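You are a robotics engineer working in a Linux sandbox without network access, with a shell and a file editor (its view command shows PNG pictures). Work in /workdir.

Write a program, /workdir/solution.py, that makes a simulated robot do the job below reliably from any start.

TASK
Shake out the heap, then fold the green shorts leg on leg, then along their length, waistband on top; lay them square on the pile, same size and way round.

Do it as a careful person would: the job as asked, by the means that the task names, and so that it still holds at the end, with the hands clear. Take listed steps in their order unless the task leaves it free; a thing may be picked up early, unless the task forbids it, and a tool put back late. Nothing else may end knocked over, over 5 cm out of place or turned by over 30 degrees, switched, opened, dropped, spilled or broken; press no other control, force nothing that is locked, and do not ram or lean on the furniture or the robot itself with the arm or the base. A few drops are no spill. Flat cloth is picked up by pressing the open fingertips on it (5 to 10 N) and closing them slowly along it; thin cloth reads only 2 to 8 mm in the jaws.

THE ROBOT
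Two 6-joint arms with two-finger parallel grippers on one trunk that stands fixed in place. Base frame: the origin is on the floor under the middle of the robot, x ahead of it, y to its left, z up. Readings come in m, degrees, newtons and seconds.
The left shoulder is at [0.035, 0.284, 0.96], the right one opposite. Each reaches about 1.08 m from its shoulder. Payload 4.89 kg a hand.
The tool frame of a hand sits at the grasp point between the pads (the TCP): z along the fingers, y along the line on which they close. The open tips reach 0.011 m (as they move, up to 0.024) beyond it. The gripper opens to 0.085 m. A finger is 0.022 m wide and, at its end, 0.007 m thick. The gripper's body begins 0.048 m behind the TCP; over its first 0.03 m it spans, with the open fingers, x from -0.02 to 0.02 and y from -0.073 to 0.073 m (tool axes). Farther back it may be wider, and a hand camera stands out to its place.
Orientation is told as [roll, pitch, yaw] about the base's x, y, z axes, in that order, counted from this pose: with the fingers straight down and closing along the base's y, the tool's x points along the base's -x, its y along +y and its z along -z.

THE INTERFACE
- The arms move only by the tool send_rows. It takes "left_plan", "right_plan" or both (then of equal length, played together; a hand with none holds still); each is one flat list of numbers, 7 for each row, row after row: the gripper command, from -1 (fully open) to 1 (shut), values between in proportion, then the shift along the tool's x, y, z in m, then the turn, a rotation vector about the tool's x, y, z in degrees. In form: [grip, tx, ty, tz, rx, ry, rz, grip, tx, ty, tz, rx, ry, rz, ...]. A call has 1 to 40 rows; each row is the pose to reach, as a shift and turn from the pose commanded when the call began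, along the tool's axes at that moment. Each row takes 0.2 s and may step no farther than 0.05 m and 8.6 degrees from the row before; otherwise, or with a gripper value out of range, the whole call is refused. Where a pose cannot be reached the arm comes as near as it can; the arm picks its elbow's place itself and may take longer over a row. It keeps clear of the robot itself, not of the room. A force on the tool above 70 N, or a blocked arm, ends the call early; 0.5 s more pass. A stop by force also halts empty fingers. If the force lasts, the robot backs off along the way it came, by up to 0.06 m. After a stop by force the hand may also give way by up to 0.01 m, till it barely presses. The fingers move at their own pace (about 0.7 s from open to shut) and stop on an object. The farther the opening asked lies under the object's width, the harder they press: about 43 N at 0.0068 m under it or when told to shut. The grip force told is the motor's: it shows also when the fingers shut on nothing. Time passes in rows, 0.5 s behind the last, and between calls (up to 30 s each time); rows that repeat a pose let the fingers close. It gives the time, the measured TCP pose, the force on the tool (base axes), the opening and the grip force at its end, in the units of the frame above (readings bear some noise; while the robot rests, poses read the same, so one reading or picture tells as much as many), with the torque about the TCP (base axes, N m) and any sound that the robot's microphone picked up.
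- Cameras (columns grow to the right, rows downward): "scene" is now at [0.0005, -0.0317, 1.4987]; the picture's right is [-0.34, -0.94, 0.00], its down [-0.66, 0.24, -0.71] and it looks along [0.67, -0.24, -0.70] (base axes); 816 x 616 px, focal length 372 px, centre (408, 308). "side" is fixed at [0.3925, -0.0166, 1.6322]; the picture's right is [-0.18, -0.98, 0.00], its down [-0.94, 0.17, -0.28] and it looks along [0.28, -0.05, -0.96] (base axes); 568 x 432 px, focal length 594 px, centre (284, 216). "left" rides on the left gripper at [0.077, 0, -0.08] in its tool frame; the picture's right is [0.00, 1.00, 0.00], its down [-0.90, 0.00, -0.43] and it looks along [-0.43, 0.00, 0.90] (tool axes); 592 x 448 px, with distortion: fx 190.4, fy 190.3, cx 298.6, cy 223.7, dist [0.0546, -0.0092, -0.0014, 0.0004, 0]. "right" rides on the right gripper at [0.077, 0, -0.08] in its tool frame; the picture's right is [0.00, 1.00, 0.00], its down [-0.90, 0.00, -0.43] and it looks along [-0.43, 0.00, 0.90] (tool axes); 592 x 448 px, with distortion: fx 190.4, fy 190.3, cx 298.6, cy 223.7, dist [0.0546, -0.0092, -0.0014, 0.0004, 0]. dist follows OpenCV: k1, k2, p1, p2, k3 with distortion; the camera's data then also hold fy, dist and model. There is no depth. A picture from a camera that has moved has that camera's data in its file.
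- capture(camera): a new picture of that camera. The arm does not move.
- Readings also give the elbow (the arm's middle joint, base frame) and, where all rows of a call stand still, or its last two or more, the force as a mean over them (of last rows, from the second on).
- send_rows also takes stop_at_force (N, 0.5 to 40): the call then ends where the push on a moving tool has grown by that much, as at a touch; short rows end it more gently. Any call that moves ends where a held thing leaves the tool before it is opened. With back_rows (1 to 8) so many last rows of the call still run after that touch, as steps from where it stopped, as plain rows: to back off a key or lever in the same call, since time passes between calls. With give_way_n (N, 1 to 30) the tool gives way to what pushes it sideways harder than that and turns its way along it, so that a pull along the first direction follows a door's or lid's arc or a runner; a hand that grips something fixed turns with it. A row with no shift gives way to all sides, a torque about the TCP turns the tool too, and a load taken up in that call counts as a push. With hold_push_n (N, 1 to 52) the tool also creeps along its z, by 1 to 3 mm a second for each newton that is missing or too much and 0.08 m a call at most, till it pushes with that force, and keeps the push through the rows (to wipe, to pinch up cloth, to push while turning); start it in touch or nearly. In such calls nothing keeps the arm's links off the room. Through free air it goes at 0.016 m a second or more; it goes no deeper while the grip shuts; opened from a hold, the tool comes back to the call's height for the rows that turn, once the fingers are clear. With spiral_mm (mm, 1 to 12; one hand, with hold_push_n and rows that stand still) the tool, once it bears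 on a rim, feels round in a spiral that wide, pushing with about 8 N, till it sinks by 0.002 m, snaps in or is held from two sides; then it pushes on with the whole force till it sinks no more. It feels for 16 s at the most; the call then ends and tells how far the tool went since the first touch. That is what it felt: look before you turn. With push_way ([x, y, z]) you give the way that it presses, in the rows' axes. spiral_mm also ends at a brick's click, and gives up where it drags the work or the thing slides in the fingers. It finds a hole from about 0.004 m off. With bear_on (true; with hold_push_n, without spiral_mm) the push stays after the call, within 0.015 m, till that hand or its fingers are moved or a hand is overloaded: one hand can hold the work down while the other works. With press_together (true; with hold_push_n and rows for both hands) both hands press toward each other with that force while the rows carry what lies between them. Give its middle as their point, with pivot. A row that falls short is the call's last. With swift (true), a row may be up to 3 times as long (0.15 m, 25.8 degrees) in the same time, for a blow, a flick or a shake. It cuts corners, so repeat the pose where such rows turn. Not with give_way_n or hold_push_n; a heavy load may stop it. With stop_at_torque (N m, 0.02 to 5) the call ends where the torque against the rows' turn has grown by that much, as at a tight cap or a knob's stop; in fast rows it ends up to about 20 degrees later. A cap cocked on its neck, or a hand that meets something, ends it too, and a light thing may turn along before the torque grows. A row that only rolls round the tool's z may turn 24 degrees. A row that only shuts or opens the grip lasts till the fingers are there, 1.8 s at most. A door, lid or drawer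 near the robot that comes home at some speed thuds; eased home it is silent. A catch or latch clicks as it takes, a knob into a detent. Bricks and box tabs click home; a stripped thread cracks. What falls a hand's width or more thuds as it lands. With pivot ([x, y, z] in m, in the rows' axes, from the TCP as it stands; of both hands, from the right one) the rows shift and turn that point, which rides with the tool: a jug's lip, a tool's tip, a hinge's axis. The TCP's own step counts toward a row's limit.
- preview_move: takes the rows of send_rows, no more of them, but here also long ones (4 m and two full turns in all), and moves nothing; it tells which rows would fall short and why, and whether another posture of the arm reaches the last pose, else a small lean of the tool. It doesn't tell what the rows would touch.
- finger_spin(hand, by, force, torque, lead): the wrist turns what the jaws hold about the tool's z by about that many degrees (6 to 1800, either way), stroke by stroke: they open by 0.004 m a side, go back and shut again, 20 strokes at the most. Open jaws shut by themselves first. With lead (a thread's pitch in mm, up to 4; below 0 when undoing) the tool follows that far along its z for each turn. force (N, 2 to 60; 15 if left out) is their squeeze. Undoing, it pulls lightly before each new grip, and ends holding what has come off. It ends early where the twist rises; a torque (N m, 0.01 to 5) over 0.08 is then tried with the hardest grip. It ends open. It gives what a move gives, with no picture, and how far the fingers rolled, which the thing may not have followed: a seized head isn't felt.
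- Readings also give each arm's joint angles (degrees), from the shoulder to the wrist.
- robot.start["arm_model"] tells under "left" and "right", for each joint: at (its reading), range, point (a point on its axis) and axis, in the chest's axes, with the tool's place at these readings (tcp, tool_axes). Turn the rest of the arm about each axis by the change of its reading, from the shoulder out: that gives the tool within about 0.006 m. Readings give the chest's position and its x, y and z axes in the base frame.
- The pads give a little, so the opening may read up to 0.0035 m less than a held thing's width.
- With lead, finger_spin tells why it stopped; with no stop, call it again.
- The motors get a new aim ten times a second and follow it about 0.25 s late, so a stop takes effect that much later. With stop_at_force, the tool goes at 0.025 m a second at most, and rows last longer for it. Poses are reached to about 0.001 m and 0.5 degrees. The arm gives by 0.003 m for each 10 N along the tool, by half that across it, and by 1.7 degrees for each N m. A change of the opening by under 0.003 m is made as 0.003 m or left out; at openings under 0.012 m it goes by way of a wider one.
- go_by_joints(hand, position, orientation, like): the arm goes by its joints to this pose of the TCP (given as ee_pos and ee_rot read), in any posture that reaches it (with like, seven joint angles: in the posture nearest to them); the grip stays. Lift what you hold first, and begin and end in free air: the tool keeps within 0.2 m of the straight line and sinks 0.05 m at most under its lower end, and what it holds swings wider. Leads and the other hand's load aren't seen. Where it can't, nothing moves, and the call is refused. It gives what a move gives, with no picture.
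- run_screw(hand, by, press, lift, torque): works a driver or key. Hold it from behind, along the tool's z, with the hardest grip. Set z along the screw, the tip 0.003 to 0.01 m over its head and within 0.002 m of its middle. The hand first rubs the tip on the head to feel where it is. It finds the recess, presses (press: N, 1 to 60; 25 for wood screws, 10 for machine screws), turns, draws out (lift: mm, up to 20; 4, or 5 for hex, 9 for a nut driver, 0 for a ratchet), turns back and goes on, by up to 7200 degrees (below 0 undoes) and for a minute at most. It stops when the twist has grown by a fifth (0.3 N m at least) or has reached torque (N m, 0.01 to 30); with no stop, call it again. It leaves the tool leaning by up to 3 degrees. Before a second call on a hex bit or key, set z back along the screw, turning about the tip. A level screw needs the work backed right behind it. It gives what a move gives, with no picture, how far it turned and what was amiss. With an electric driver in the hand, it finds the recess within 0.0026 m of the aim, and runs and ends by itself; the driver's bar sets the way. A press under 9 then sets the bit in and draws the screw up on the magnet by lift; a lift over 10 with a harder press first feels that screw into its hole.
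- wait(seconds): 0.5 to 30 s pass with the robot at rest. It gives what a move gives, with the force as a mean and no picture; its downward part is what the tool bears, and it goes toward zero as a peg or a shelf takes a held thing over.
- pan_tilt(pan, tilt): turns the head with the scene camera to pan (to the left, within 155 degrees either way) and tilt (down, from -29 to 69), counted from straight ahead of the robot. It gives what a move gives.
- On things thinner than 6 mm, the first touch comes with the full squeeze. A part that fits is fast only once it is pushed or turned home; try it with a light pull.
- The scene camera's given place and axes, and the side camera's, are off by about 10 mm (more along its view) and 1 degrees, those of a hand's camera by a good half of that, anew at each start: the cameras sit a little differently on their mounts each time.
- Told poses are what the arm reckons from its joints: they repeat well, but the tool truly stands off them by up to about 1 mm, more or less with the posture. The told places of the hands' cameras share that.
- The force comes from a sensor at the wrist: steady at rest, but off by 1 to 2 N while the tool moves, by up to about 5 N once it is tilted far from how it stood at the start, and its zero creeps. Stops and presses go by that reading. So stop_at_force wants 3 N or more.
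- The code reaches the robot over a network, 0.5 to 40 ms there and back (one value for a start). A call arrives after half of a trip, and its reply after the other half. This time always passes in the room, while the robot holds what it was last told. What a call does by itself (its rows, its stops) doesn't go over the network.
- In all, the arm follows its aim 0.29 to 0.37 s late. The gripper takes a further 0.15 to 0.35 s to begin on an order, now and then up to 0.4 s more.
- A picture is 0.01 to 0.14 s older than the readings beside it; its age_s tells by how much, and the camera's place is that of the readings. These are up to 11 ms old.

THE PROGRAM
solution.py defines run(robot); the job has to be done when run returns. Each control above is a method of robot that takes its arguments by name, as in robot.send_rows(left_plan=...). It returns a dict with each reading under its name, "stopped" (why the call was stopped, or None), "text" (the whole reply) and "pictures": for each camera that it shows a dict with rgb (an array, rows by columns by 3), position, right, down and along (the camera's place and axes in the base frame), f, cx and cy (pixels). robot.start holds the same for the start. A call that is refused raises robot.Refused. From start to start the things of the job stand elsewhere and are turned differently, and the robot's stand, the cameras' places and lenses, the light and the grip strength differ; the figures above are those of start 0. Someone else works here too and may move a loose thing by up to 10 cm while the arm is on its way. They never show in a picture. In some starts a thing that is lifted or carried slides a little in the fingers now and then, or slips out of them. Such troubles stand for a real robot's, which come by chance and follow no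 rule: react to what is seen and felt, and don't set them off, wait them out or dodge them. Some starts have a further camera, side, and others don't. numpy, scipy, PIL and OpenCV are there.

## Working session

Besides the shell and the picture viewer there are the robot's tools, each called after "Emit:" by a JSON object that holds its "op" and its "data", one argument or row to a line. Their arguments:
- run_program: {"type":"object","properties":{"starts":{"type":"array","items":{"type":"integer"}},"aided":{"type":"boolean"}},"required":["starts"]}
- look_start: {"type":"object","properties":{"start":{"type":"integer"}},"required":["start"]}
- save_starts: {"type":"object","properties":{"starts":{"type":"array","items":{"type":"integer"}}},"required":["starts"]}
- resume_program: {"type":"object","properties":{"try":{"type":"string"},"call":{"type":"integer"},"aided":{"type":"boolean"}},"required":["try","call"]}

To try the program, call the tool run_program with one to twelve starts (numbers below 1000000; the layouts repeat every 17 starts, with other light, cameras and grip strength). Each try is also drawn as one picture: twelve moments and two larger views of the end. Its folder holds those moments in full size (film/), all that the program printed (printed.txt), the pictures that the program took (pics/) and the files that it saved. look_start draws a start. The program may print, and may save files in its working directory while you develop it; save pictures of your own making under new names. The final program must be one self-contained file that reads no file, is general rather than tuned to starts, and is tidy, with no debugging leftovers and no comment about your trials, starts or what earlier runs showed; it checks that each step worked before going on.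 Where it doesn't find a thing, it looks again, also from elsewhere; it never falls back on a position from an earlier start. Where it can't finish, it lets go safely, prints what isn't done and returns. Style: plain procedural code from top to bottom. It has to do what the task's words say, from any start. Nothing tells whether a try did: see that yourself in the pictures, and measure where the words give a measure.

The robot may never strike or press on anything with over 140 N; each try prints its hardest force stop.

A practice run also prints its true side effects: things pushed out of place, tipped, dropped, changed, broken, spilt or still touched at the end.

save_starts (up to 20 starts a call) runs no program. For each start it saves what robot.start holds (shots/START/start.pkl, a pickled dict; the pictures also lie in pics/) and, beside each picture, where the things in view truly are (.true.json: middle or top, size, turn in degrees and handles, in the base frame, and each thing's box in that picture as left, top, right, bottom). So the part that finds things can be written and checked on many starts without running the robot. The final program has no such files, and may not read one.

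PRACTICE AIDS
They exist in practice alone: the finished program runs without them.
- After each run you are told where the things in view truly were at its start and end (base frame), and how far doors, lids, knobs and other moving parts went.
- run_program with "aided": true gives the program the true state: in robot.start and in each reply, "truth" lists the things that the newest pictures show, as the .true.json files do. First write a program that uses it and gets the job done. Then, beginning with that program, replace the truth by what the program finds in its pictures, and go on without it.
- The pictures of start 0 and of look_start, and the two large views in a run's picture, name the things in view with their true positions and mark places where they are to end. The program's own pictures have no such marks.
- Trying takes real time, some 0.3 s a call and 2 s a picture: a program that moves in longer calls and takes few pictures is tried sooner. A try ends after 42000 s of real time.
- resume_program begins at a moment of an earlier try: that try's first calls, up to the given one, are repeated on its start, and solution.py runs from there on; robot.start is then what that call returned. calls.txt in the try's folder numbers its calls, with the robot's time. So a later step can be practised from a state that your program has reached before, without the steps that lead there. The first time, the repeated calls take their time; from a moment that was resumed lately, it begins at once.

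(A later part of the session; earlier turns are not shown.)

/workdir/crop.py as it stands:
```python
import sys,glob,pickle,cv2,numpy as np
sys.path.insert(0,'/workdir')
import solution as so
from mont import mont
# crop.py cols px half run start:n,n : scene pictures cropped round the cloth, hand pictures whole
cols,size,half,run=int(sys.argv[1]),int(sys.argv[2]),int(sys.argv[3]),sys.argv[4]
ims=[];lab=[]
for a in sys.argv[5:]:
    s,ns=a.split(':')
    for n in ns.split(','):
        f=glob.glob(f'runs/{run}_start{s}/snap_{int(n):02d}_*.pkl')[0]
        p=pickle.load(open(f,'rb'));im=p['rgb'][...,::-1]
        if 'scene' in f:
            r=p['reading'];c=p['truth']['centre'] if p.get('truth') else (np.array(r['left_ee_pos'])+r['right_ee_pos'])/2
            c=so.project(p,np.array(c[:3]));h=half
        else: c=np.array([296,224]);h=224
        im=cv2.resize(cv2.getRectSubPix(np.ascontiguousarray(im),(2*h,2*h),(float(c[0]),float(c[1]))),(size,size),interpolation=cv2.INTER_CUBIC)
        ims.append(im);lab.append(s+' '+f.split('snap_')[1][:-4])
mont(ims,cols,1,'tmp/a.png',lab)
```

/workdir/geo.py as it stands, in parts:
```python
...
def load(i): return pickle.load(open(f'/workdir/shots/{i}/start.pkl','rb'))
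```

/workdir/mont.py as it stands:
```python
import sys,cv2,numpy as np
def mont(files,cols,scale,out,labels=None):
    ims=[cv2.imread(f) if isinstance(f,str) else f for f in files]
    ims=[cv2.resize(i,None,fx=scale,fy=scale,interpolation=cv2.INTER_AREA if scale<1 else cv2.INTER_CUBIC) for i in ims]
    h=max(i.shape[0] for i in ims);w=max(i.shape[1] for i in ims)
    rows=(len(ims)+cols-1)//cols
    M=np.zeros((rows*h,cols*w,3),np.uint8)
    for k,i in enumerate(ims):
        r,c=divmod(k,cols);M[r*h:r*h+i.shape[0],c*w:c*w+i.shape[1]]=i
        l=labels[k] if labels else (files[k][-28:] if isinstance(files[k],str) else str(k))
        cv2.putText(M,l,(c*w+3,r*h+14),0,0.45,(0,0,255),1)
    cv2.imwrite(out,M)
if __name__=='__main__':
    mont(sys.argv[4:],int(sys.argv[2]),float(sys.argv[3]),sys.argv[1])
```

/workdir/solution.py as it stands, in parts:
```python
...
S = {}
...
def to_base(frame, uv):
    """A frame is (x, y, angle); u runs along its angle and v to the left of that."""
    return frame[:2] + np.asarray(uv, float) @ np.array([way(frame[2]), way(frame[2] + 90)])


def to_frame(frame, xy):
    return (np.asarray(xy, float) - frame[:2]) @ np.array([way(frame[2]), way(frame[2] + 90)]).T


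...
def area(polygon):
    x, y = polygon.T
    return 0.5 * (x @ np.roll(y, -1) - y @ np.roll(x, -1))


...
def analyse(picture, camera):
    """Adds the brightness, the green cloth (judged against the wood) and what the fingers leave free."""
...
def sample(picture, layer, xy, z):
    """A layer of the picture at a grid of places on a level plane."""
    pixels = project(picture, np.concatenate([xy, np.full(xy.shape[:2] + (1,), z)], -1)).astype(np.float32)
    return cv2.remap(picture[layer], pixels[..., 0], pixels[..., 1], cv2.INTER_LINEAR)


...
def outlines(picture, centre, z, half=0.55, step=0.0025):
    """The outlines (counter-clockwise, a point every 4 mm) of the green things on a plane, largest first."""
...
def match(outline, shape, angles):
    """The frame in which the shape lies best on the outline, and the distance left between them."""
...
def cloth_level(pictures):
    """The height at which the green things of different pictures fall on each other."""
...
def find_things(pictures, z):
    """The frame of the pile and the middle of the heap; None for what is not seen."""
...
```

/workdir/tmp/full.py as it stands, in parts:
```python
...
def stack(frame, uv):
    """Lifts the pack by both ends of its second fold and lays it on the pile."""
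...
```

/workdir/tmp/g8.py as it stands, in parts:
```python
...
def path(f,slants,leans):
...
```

View /workdir/tmp/a.png

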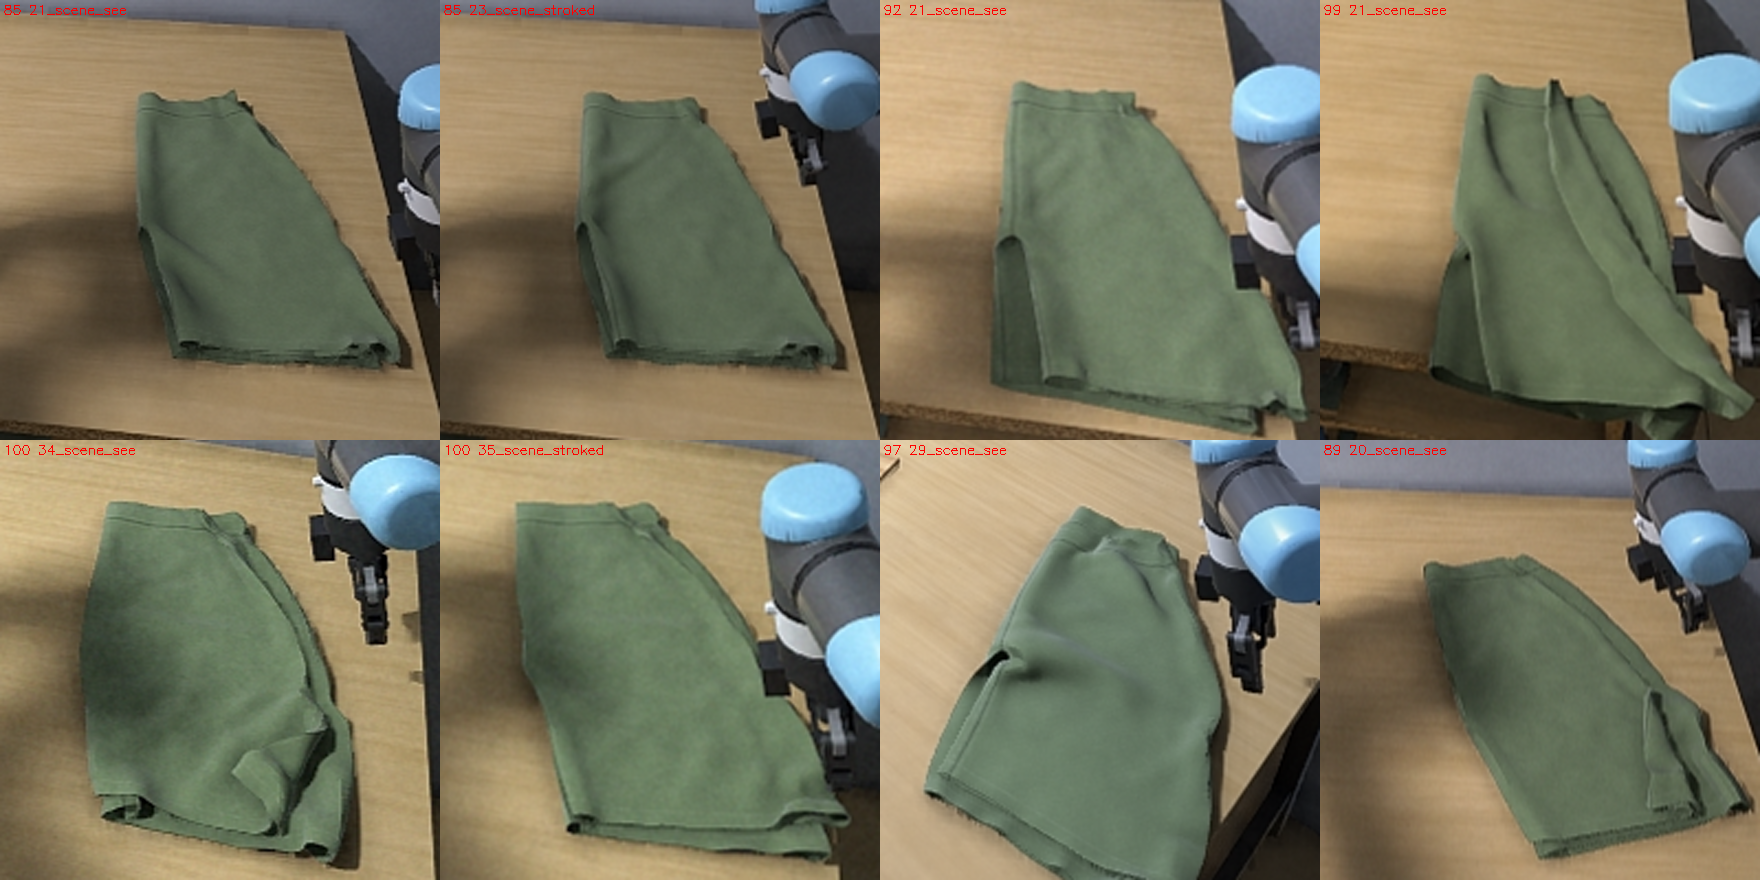

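```bash
cd /workdir; cut -c1-900 runs/020_start101/log.txt | head -12; ls runs/020_start101; python - <<'E'
import pickle,cv2,numpy as np,glob,sys
sys.path.insert(0,'/workdir')
import solution as so
from mont import mont
ims=[];P=[]
so.S['wood']={}
for n,c in ((1,'left'),(2,'right'),(3,'scene')):
    p=pickle.load(open(glob.glob(f'runs/020_start101/snap_{n:02d}*')[0],'rb'))
    q=so.analyse(p,c);P.append(q)
    ims.append(cv2.resize(p['rgb'][...,::-1].copy(),(600,454)))
for q in P: ims.append(cv2.resize(cv2.cvtColor((q['green']*255).astype(np.uint8),8),(600,454)))
z=so.cloth_level(P);print(z,so.S['wood'],so.find_things(P,z))
for p in P:
  for ring in so.outlines(p,[.7,.15],z,.9,.004): print(ring.mean(0),so.area(ring),so.match(ring,so.PACK,range(0,360,45)))
mont(ims,3,1,'tmp/a.png')
E
```

```text
[layout 16 variant C] real 0 t 0.0 | l [0.506, 0.241, 1.102, 0.1, 0.1, 0.0] f [0.0, 0.0, 0.0] w 0.0852 | r [0.58, -0.227, 1.079, 0.0, 0.0, 0.0] f [0.0, 0.0, 0.0] w 0.0852
    H [[0.741, 0.118, 0.741], [0.699, 0.008, 0.741]] W [[0.793, -0.049, 0.745], [0.877, 0.077, 0.743]] neck [0.77, 0.011, 0.741] open 0.19 top 0.86 corners [[0.653, 0.113, 0.743], [0.73, -0.036, 0.748], [0.869, -0.014, 0.75], [0.865, 0.188, 0.742]]
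    snap 1 left
    snap 2 right
    snap 3 scene
[short 3 time: 6.3 left_ee_pos: [0.6416, 0.5419, 1.2913] left_ee_rot: [-0.1, 5.1, 0.1] left_force: [-0.1, 0.1, -0.4] left_moment: [-0.04, -0.02, 0.0] left_gripper_width: 0.0852 left_gripper_force: 0.0 left_joint angles: [-24.0, 21.4, 0.0, 40.4, 57.2, 92.0, -23.9] left_elbow: [0.2051, 0.477, 1.3559] right_ee_pos: [0.6327, -0.0572, 1.2827] right_ee_rot: [0.1, 5.0, 0.0] right_force: [-0.1, 0.0, -0.1] right_mo] real 18 t 6.3 | l [0.642, 0.542, 1.291, 0.104, -5.1, -0.109] f [-0.1, 0.1, -0.4] w 0.0852 | r [0.633, -0.057, 1.283, -0.004, -5.0, 0.1] f [-0.1, 0.0, -0.1] w 0.0852
    H [[0.741, 0.118, 0.741], [0.699, 0.008, 0.741]] W [[0.793, -0.049, 0.745], [0.877, 0.077, 0.743]] neck [0.77, 0.011, 0.741] open 0.19 top 0.86 corners [[0.653, 0.113, 0.743], [0.73, -0.036, 0.748], [0.869, -0.014, 0.75], [0.865, 0.188, 0.742]]
[short 0 time: 7.3 left_ee_pos: [0.6416, 0.5419, 1.2913] left_ee_rot: [-0.1, 5.1, 0.1] left_force: [-0.4, 0.1, -0.5] left_moment: [-0.03, -0.06, 0.0] left_gripper_width: 0.0852 left_gripper_force: 0.0 left_joint angles: [-24.0, 21.4, 0.0, 40.4, 57.2, 92.0, -23.9] left_elbow: [0.2041, 0.4769, 1.356] right_ee_pos: [0.6329, -0.0552, 1.2828] right_ee_rot: [0.1, 4.8, 0.0] right_force: [0.2, -0.7, -0.1] right_mo] real 20 t 7.3 | l [0.642, 0.542, 1.291, 0.104, -5.1, -0.109] f [-0.4, 0.1, -0.5] w 0.0852 | r [0.633, -0.055, 1.283, -0.004, -4.8, 0.1] f [0.2, -0.7, -0.1] w 0.0852
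    H [[0.741, 0.118, 0.741], [0.699, 0.008, 0.741]] W [[0.793, -0.049, 0.745], [0.877, 0.077, 0.743]] neck [0.77, 0.011, 0.741] open 0.19 top 0.86 corners [[0.653, 0.113, 0.743], [0.73, -0.036, 0.748], [0.869, -0.014, 0.75], [0.865, 0.188, 0.742]]
[short 0 time: 8.2 left_ee_pos: [0.6459, 0.5606, 1.2965] left_ee_rot: [-0.1, 5.0, 0.0] left_force: [0.2, -0.1, -0.1] left_moment: [0.02, 0.03, 0.0] left_gripper_width: 0.0852 left_gripper_force: 0.0 left_joint angles: [-25.5, 23.5, 0.0, 36.6, 55.5, 92.1, -25.4] left_elbow: [0.2161, 0.487, 1.3501] right_ee_pos: [0.6325, -0.0519, 1.2826] right_ee_rot: [0.2, 4.7, 0.0] right_force: [-0.2, -0.5, -0.5] right_mom] real 22 t 8.2 | l [0.646, 0.561, 1.296, 0.004, -5.0, -0.1] f [0.2, -0.1, -0.1] w 0.0852 | r [0.632, -0.052, 1.283, -0.008, -4.7, 0.2] f [-0.2, -0.5, -0.5] w 0.0852
    H [[0.741, 0.118, 0.741], [0.699, 0.008, 0.741]] W [[0.793, -0.049, 0.745], [0.877, 0.077, 0.743]] neck [0.77, 0.011, 0.741] open 0.19 top 0.86 corners [[0.653, 0.113, 0.743], [0.73, -0.036, 0.748], [0.869, -0.014, 0.75], [0.865, 0.188, 0.742]]
[short 0 time: 9.1 left_ee_pos: [0.6481, 0.5698, 1.2977] left_ee_rot: [-0.1, 5.0, 0.1] left_force: [0.0, -0.5, -0.1] left_moment: [0.07, 0.03, 0.0] left_gripper_width: 0.0852 left_gripper_force: 0.2 left_joint angles: [-26.2, 24.5, 0.0, 34.8, 54.8, 92.2, -26.0] left_elbow: [0.2209, 0.491, 1.3469] right_ee_pos: [0.6326, -0.0496, 1.2817] right_ee_rot: [0.3, 4.6, 0.0] right_force: [-0.2, -0.5, -1.2] right_mom] real 25 t 9.1 | l [0.648, 0.57, 1.298, 0.104, -5.0, -0.109] f [0.0, -0.5, -0.1] w 0.0852 | r [0.633, -0.05, 1.282, -0.012, -4.6, 0.3] f [-0.2, -0.5, -1.2] w 0.0852
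calls.txt
film.png
log.txt
printed.txt
snap_01_left_layout.pkl
snap_02_right_layout.pkl
snap_03_scene_layout.pkl
solution.py
0.7600000000000002 {'left': (np.float32(-0.14008638), np.float32(0.27842647)), 'right': (np.float32(-0.12980936), np.float32(0.26743802)), 'scene': (np.float32(-0.17135018), np.float32(0.3117661))} (None, None)
[0.75202769 0.53425878] 0.05885453838129706 (array([   0.90122921,    0.41518417, -170.0983103 ]), np.float64(0.02915054703228294))
[0.75738812 0.06733669] 0.027415622943212092 (array([ 0.57127292,  0.11908658, 31.63420075]), np.float64(0.05984746734048211))
[0.75775542 0.53595785] 0.0678194113170889 (array([ 0.63360409,  0.70601851, -6.1072273 ]), np.float64(0.021065442034746282))
[0.761093   0.09760999] 0.039144227252787545 (array([ 0.62915865,  0.24320768, -0.28039973]), np.float64(0.04754369392312506))
[0.77671801 0.06842128] 0.05100292616880964 (array([ 7.78473353e-01, -1.26706613e-01,  1.36924260e+02]), np.float64(0.03144593264357905))
[0.7579661  0.50457176] 0.04022826671457835 (array([  0.74832252,   0.29688768, 138.2158087 ]), np.float64(0.042041736041802585))
[0.46874321 0.46764548] 0.004928702208804481 (array([   0.63420609,    0.3502815 , -168.9445922 ]), np.float64(0.09639108302544366))
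[0.40984177 0.3466824 ] 0.004499526115576913 (array([0.25740971, 0.48509636, 4.41254459]), np.float64(0.0955581403489127))
[0.47318009 0.28972824] 0.003458770727541527 (array([ 0.348607  ,  0.45262688, -6.64180877]), np.float64(0.11440522209387054))
```

View /workdir/tmp/a.png

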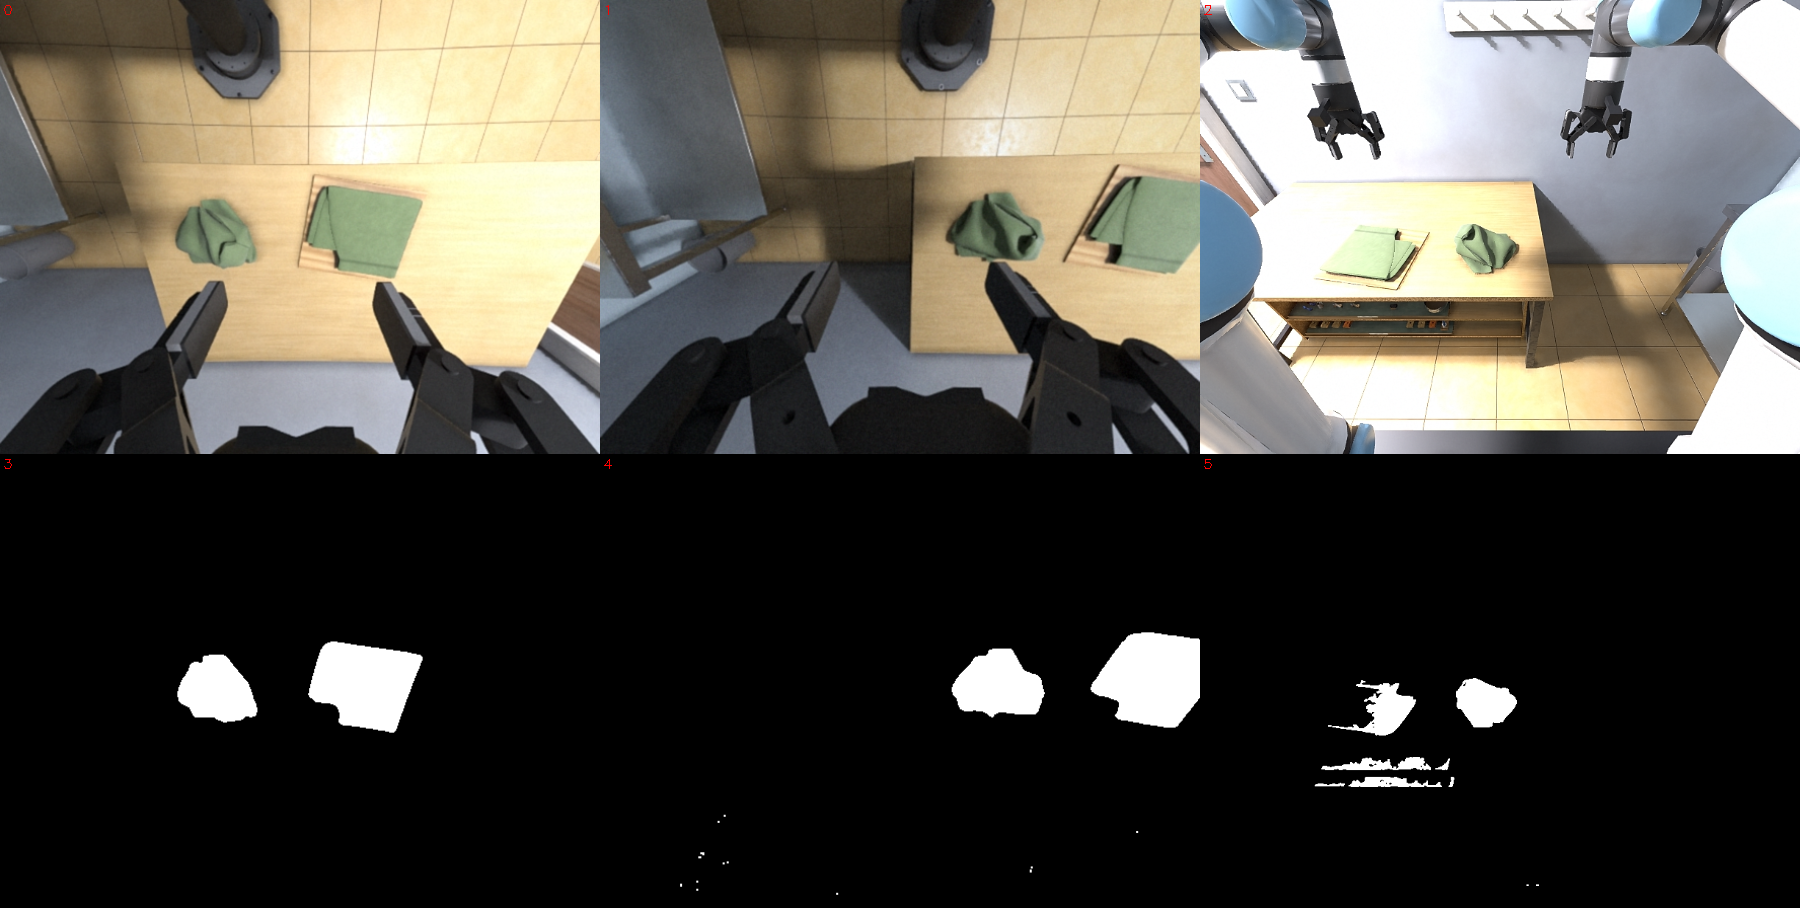

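```bash
cd /workdir; ls runs/020_start85 | tail -12; python tv.py 3 560 020 85:32p 100:45p 97:40p; cp tmp/a.png tmp/b.png; python crop.py 4 440 110 020 85:30,31,33 100:46; python - <<'E'
import cv2,numpy as np
a,b=cv2.imread('tmp/a.png'),cv2.imread('tmp/b.png')
w=max(a.shape[1],b.shape[1]);f=lambda x:np.pad(x,((0,0),(0,w-x.shape[1]),(0,0)))
cv2.imwrite('tmp/a.png',np.vstack([f(b),f(a)]))
E
```

```text
snap_25_scene_stroked.pkl
snap_26_left_see.pkl
snap_27_left_pushed.pkl
snap_28_left_stacking.pkl
snap_29_scene_stacking.pkl
snap_30_scene_stretched.pkl
snap_31_scene_pack.pkl
snap_32_left_released.pkl
snap_33_scene_released.pkl
snap_34_left_see.pkl
snap_35_left_pushed.pkl
solution.py
```

View /workdir/tmp/a.png

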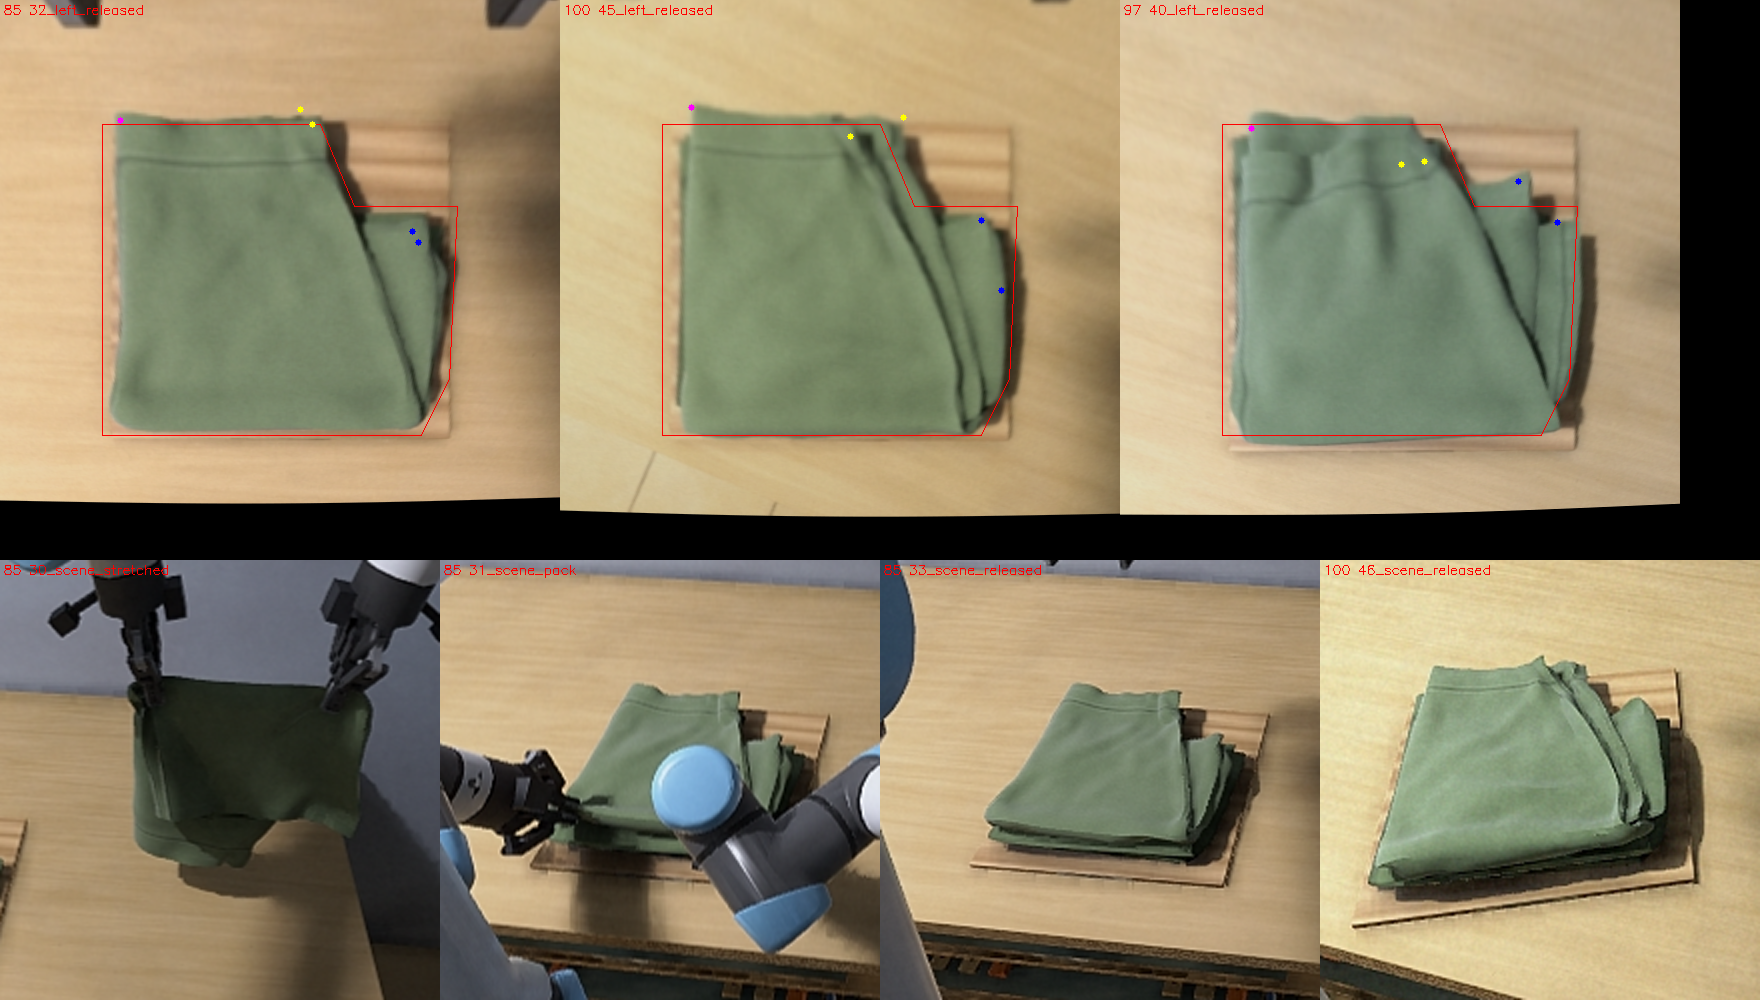

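View /workdir/runs/020_start85/film.png

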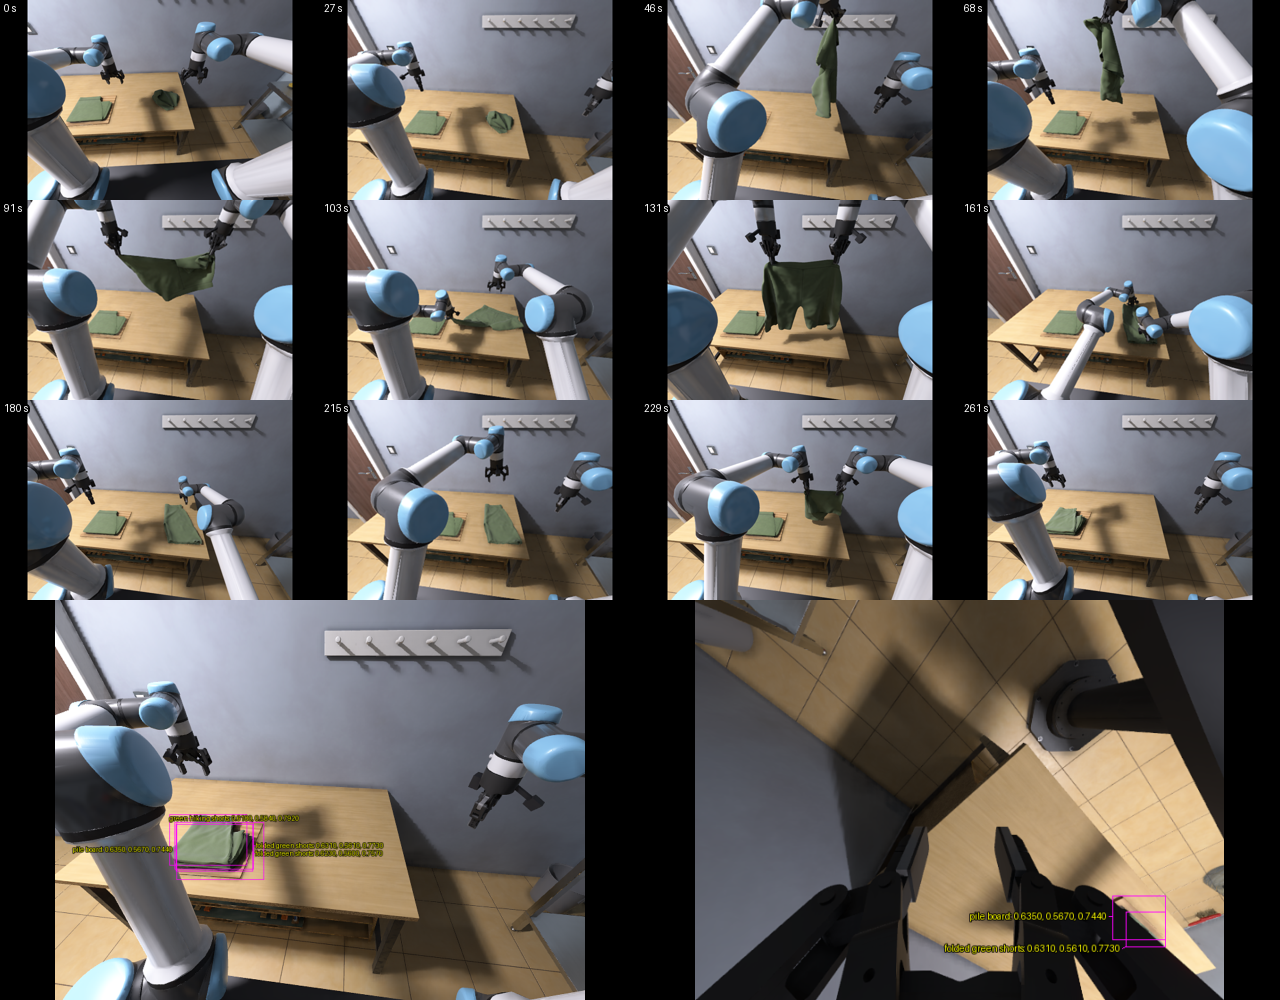

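```bash
cd /workdir; python - <<'E'
import pickle,glob,json,sys,numpy as np
sys.path.insert(0,'/workdir')
import solution as so
np.set_printoptions(precision=3,suppress=True,linewidth=200)
p=pickle.load(open('runs/020_start85/snap_32_left_released.pkl','rb'));print(p['truth']);print(p['S']['pile'])
print(so.to_frame(p['S']['pile'],np.array(p['truth']['corners'])[:,:2]))
for t in json.load(open(glob.glob('shots/0/pics/*scene*.true.json')[0])): print(t)
for s,n in ((85,32),(100,45),(97,40),(89,31),(87,37)):
    p=pickle.load(open(glob.glob(f'runs/020_start{s}/snap_{n}_*')[0],'rb'));t=p['truth'];print(s,t.get('size'),t['top_z'],so.to_frame(p['S']['pile'],np.array(t['corners'])[:,:2]).ravel())
E
```

```text
{'name': 'green hiking shorts', 'centre': [0.621, 0.42, 0.792], 'corners': [[0.505, 0.541, 0.802], [0.516, 0.266, 0.792], [0.686, 0.275, 0.806], [0.776, 0.553, 0.797]], 'top_z': 0.816, 'own_corners': [[0.67, 0.278, 0.791], [0.68, 0.283, 0.795], [0.787, 0.385, 0.78], [0.774, 0.374, 0.807]], 'lies_open': 0.3, 'neck': [0.775, 0.546, 0.805]}
[0.493 0.558 0.849]
[[ 0.012 -0.017]
 [ 0.019 -0.292]
 [ 0.189 -0.285]
 [ 0.283 -0.009]]
time_s
things
85 None 0.816 [ 0.012 -0.017  0.019 -0.292  0.189 -0.285  0.283 -0.009]
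100 None 0.825 [ 0.004 -0.023  0.009 -0.282  0.284 -0.215  0.294 -0.025]
97 None 0.821 [-0.005 -0.028  0.008 -0.293  0.191 -0.314  0.275 -0.026]
89 None 0.835 [ 0.034 -0.283  0.178 -0.288  0.259  0.03   0.006 -0.014]
87 None 0.827 [ 0.006 -0.287  0.267 -0.201  0.263  0.032  0.002 -0.014]
```

```bash
cd /workdir; python - <<'E'
import pickle,glob,json,sys,numpy as np
for t in json.load(open(glob.glob('shots/0/pics/*scene*.true.json')[0]))['things']: print(t)
E
grep -E "^\[(pile|see stacked|sides|stretched|on pile|pack up)" runs/020_start85/log.txt | cut -c1-260
```

```text
{'name': 'green hiking shorts', 'centre': [0.713, -0.07, 0.773], 'corners': [[0.584, -0.078, 0.743], [0.693, -0.203, 0.748], [0.824, -0.15, 0.75], [0.772, 0.046, 0.742]], 'top_z': 0.86, 'own_corners': [[0.668, -0.052, 0.741], [0.653, -0.168, 0.741], [0.758, -0.201, 0.745], [0.809, -0.059, 0.743]], 'lies_open': 0.19, 'neck': [0.721, -0.149, 0.741], 'box': [288, 297, 384, 368]}
[pile [0.495 0.712 0.823] 0.0108] real 46 t 18.5 | l [0.64, 0.569, 1.111, 97.4, 0.013, -0.099] f [-0.2, -0.3, 0.0] w 0.0851 | r [0.52, -0.531, 1.101, 45.0, -0.212, -0.071] f [-0.2, 0.3, 0.4] w 0.0851
[pile [0.486 0.728 0.807] 0.0108] real 58 t 23.1 | l [0.656, 0.53, 1.111, -51.4, 0.0, 0.0] f [0.1, 0.5, -0.1] w 0.0851 | r [0.52, -0.531, 1.101, 44.9, 0.283, -0.142] f [-0.1, 0.3, 0.3] w 0.0851
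[pile [0.493 0.722 0.85 ] 0.0112] real 79 t 29.4 | l [0.666, 0.565, 1.111, 0.8, -0.1, -0.001] f [-0.4, -0.4, 0.0] w 0.0851 | r [0.52, -0.377, 1.101, 44.9, 0.212, 0.07] f [-0.1, -0.6, 0.0] w 0.0851
[stretched 0.553 1.9] real 1836 t 91.5 | l [0.667, 0.344, 1.361, 75.154, 9.45, -0.635] f [0.7, -2.6, -1.2] w 0.0060 | r [0.707, -0.209, 1.367, -65.059, 19.269, 5.474] f [-0.8, 2.3, -0.8] w 0.0069
[stretched 0.312 2.0] real 2669 t 128.6 | l [0.525, 0.211, 1.357, -34.9, 0.057, 0.082] f [0.2, -3.8, -1.3] w 0.0048 | r [0.555, -0.1, 1.36, 45.034, 4.24, 1.702] f [-1.3, 4.0, -0.6] w 0.0032
[pile [0.493 0.721 0.833] 0.0112] real 3692 t 194.2 | l [0.666, 0.564, 1.111, 0.7, -0.002, 0.2] f [-0.3, 0.7, -0.2] w 0.0851 | r [0.52, -0.379, 1.102, 44.7, 0.07, -0.212] f [-0.1, 0.7, 0.3] w 0.0000
[pile [0.493 0.558 0.849] 0.0109] real 3750 t 211.0 | l [0.67, 0.406, 1.112, 1.1, 0.098, 0.102] f [-0.5, 0.8, -0.6] w 0.0849 | r [0.52, -0.378, 1.1, 45.2, 0.071, -0.212] f [0.0, 0.0, 0.3] w 0.0000
[sides [-0.228 -0.032] edge -0.263 lower -0.246] real 3765 t 214.7 | l [0.67, -0.019, 1.19, 4.975, 8.601, -5.234] f [0.3, -0.1, -1.0] w 0.0849 | r [0.52, -0.376, 1.101, 44.7, 0.001, 0.283] f [0.3, 0.2, 0.3] w 0.0000
[stretched 0.197 1.1] real 4163 t 229.0 | l [0.673, 0.033, 1.1, -89.023, 0.03, -13.301] f [-0.7, -2.7, -2.3] w 0.0069 | r [0.678, -0.175, 1.101, 91.235, -0.579, 13.191] f [-1.2, 2.7, -1.6] w 0.0076
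[pack up] real 4165 t 229.0 | l [0.673, 0.033, 1.1, -89.023, 0.03, -13.301] f [-0.7, -2.7, -2.3] w 0.0069 | r [0.678, -0.175, 1.101, 91.235, -0.579, 13.191] f [-1.2, 2.7, -1.6] w 0.0076
[on pile] real 4471 t 236.5 | l [0.515, 0.52, 0.818, -89.46, 30.518, -12.727] f [2.8, -4.2, -0.2] w 0.0069 | r [0.518, 0.312, 0.818, 90.624, 30.275, 14.187] f [0.6, 1.4, 2.7] w 0.0076
[see stacked [ 0.005 -0.306] [ 0.289 -0.004]] real 4562 t 243.8 | l [0.668, 0.402, 1.11, 1.1, 0.1, 0.002] f [-0.6, 0.4, -0.4] w 0.0849 | r [0.52, -0.376, 1.105, 44.901, -0.001, -0.424] f [-0.5, 0.2, 0.1] w 0.0455
[pile [ 0.502  0.561 -0.519] 0.0077] real 4566 t 244.9 | l [0.667, 0.402, 1.11, 1.1, 0.098, 0.102] f [-0.6, 0.4, -0.4] w 0.0849 | r [0.52, -0.378, 1.1, 44.9, 0.0, 0.141] f [0.3, 0.2, 0.7] w 0.0455
[pile [ 0.498  0.726 -0.22 ] 0.0078] real 4673 t 260.5 | l [0.672, 0.564, 1.112, -0.7, 0.102, 0.199] f [-0.3, -0.1, -0.5] w 0.0851 | r [0.519, -0.379, 1.101, 44.9, 0.0, 0.141] f [0.0, 0.6, 0.4] w 0.0455
```

```bash
cd /workdir; python - <<'E'
import pickle,glob,json,sys,numpy as np,cv2
sys.path.insert(0,'/workdir')
import solution as so
from mont import mont
np.set_printoptions(precision=3,suppress=True,linewidth=200)
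for f in sorted(glob.glob('shots/[02]/pics/*.true.json')):
    for t in json.load(open(f))['things']:
        if 'hiking' not in t['name']: print(f,t)
ims=[]
for s,n,c,turn in ((85,6,[0.633, 0.561],-87),(87,6,[0.751, 0.352],-97),(90,6,[0.648, 0.513],-87)):
    f=glob.glob(f'runs/020_start{s}/snap_{n:02d}_*')[0];p=pickle.load(open(f,'rb'));S=p['S'];so.S.update(S);p=so.analyse(p,'left')
    fr=S['pile'];m=np.linspace(.22,-.22,560);cc=so.MIDDLE
    xy=so.to_base(fr,np.stack(np.meshgrid(m,m,indexing='ij'),-1)+cc)
    im=so.sample(p,'rgb',xy,.781)[...,::-1].copy();px=lambda uv:((.22-(np.array(uv)-cc))/.44*559)[...,::-1].round().astype(np.int32)
    cv2.polylines(im,[px(so.PACK)],True,(0,0,255),1)
    box=so.to_base(np.r_[c,turn+90],so.SIZE/2*[[1,1],[1,-1],[-1,-1],[-1,1]]);cv2.polylines(im,[px(so.to_frame(fr,box))],True,(255,0,0),1)
    print(s,fr,so.to_frame(fr,box).ravel())
    ims.append(im)
mont(ims,3,1,'tmp/a.png')
E
```

```text
shots/2/pics/000_left.true.json {'name': 'folded green shorts', 'centre': [0.751, 0.352, 0.773], 'size': [0.317, 0.278, 0.016], 'yaw': -97.0, 'tilt': 0, 'foot_top_z': [0.765, 0.781], 'box': [309, 170, 479, 291]}
shots/2/pics/000_left.true.json {'name': 'folded green shorts', 'centre': [0.744, 0.359, 0.757], 'size': [0.317, 0.278, 0.016], 'yaw': -99.0, 'tilt': 0, 'foot_top_z': [0.746, 0.767], 'box': [345, 171, 363, 279]}
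shots/2/pics/000_left.true.json {'name': 'pile board', 'centre': [0.755, 0.357, 0.744], 'size': [0.34, 0.32, 0.009], 'yaw': -98.0, 'tilt': 0, 'foot_top_z': [0.74, 0.749], 'box': [299, 153, 484, 293]}
shots/2/pics/000_right.true.json {'name': 'folded green shorts', 'centre': [0.751, 0.352, 0.773], 'size': [0.317, 0.278, 0.016], 'yaw': -97.0, 'tilt': 0, 'foot_top_z': [0.765, 0.781], 'box': [489, 226, 603, 331]}
shots/2/pics/000_right.true.json {'name': 'folded green shorts', 'centre': [0.744, 0.359, 0.757], 'size': [0.317, 0.278, 0.016], 'yaw': -99.0, 'tilt': 0, 'foot_top_z': [0.746, 0.767], 'box': [485, 224, 600, 321]}
shots/2/pics/000_right.true.json {'name': 'pile board', 'centre': [0.755, 0.357, 0.744], 'size': [0.34, 0.32, 0.009], 'yaw': -98.0, 'tilt': 0, 'foot_top_z': [0.74, 0.749], 'box': [454, 208, 603, 330]}
shots/2/pics/000_scene.true.json {'name': 'folded green shorts', 'centre': [0.751, 0.352, 0.773], 'size': [0.317, 0.278, 0.016], 'yaw': -97.0, 'tilt': 0, 'foot_top_z': [0.765, 0.781], 'box': [205, 279, 334, 353]}
shots/2/pics/000_scene.true.json {'name': 'folded green shorts', 'centre': [0.744, 0.359, 0.757], 'size': [0.317, 0.278, 0.016], 'yaw': -99.0, 'tilt': 0, 'foot_top_z': [0.746, 0.767], 'box': [213, 286, 333, 356]}
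shots/2/pics/000_scene.true.json {'name': 'pile board', 'centre': [0.755, 0.357, 0.744], 'size': [0.34, 0.32, 0.009], 'yaw': -98.0, 'tilt': 0, 'foot_top_z': [0.74, 0.749], 'box': [196, 280, 348, 368]}
shots/2/pics/000_side.true.json {'name': 'folded green shorts', 'centre': [0.751, 0.352, 0.773], 'size': [0.317, 0.278, 0.016], 'yaw': -97.0, 'tilt': 0, 'foot_top_z': [0.765, 0.781], 'box': [470, 208, 568, 395]}
shots/2/pics/000_side.true.json {'name': 'folded green shorts', 'centre': [0.744, 0.359, 0.757], 'size': [0.317, 0.278, 0.016], 'yaw': -99.0, 'tilt': 0, 'foot_top_z': [0.746, 0.767], 'box': [470, 334, 568, 401]}
shots/2/pics/000_side.true.json {'name': 'pile board', 'centre': [0.755, 0.357, 0.744], 'size': [0.34, 0.32, 0.009], 'yaw': -98.0, 'tilt': 0, 'foot_top_z': [0.74, 0.749], 'box': [448, 200, 568, 419]}
85 [0.493 0.721 0.807] [ 0.271  0.001  0.283 -0.315  0.005 -0.326 -0.007 -0.009]
87 [ 0.636  0.532 -7.738] [ 0.276 -0.002  0.28  -0.319  0.002 -0.323 -0.002 -0.006]
90 [0.503 0.67  2.349] [ 0.275 -0.003  0.279 -0.32   0.001 -0.323 -0.003 -0.006]
```

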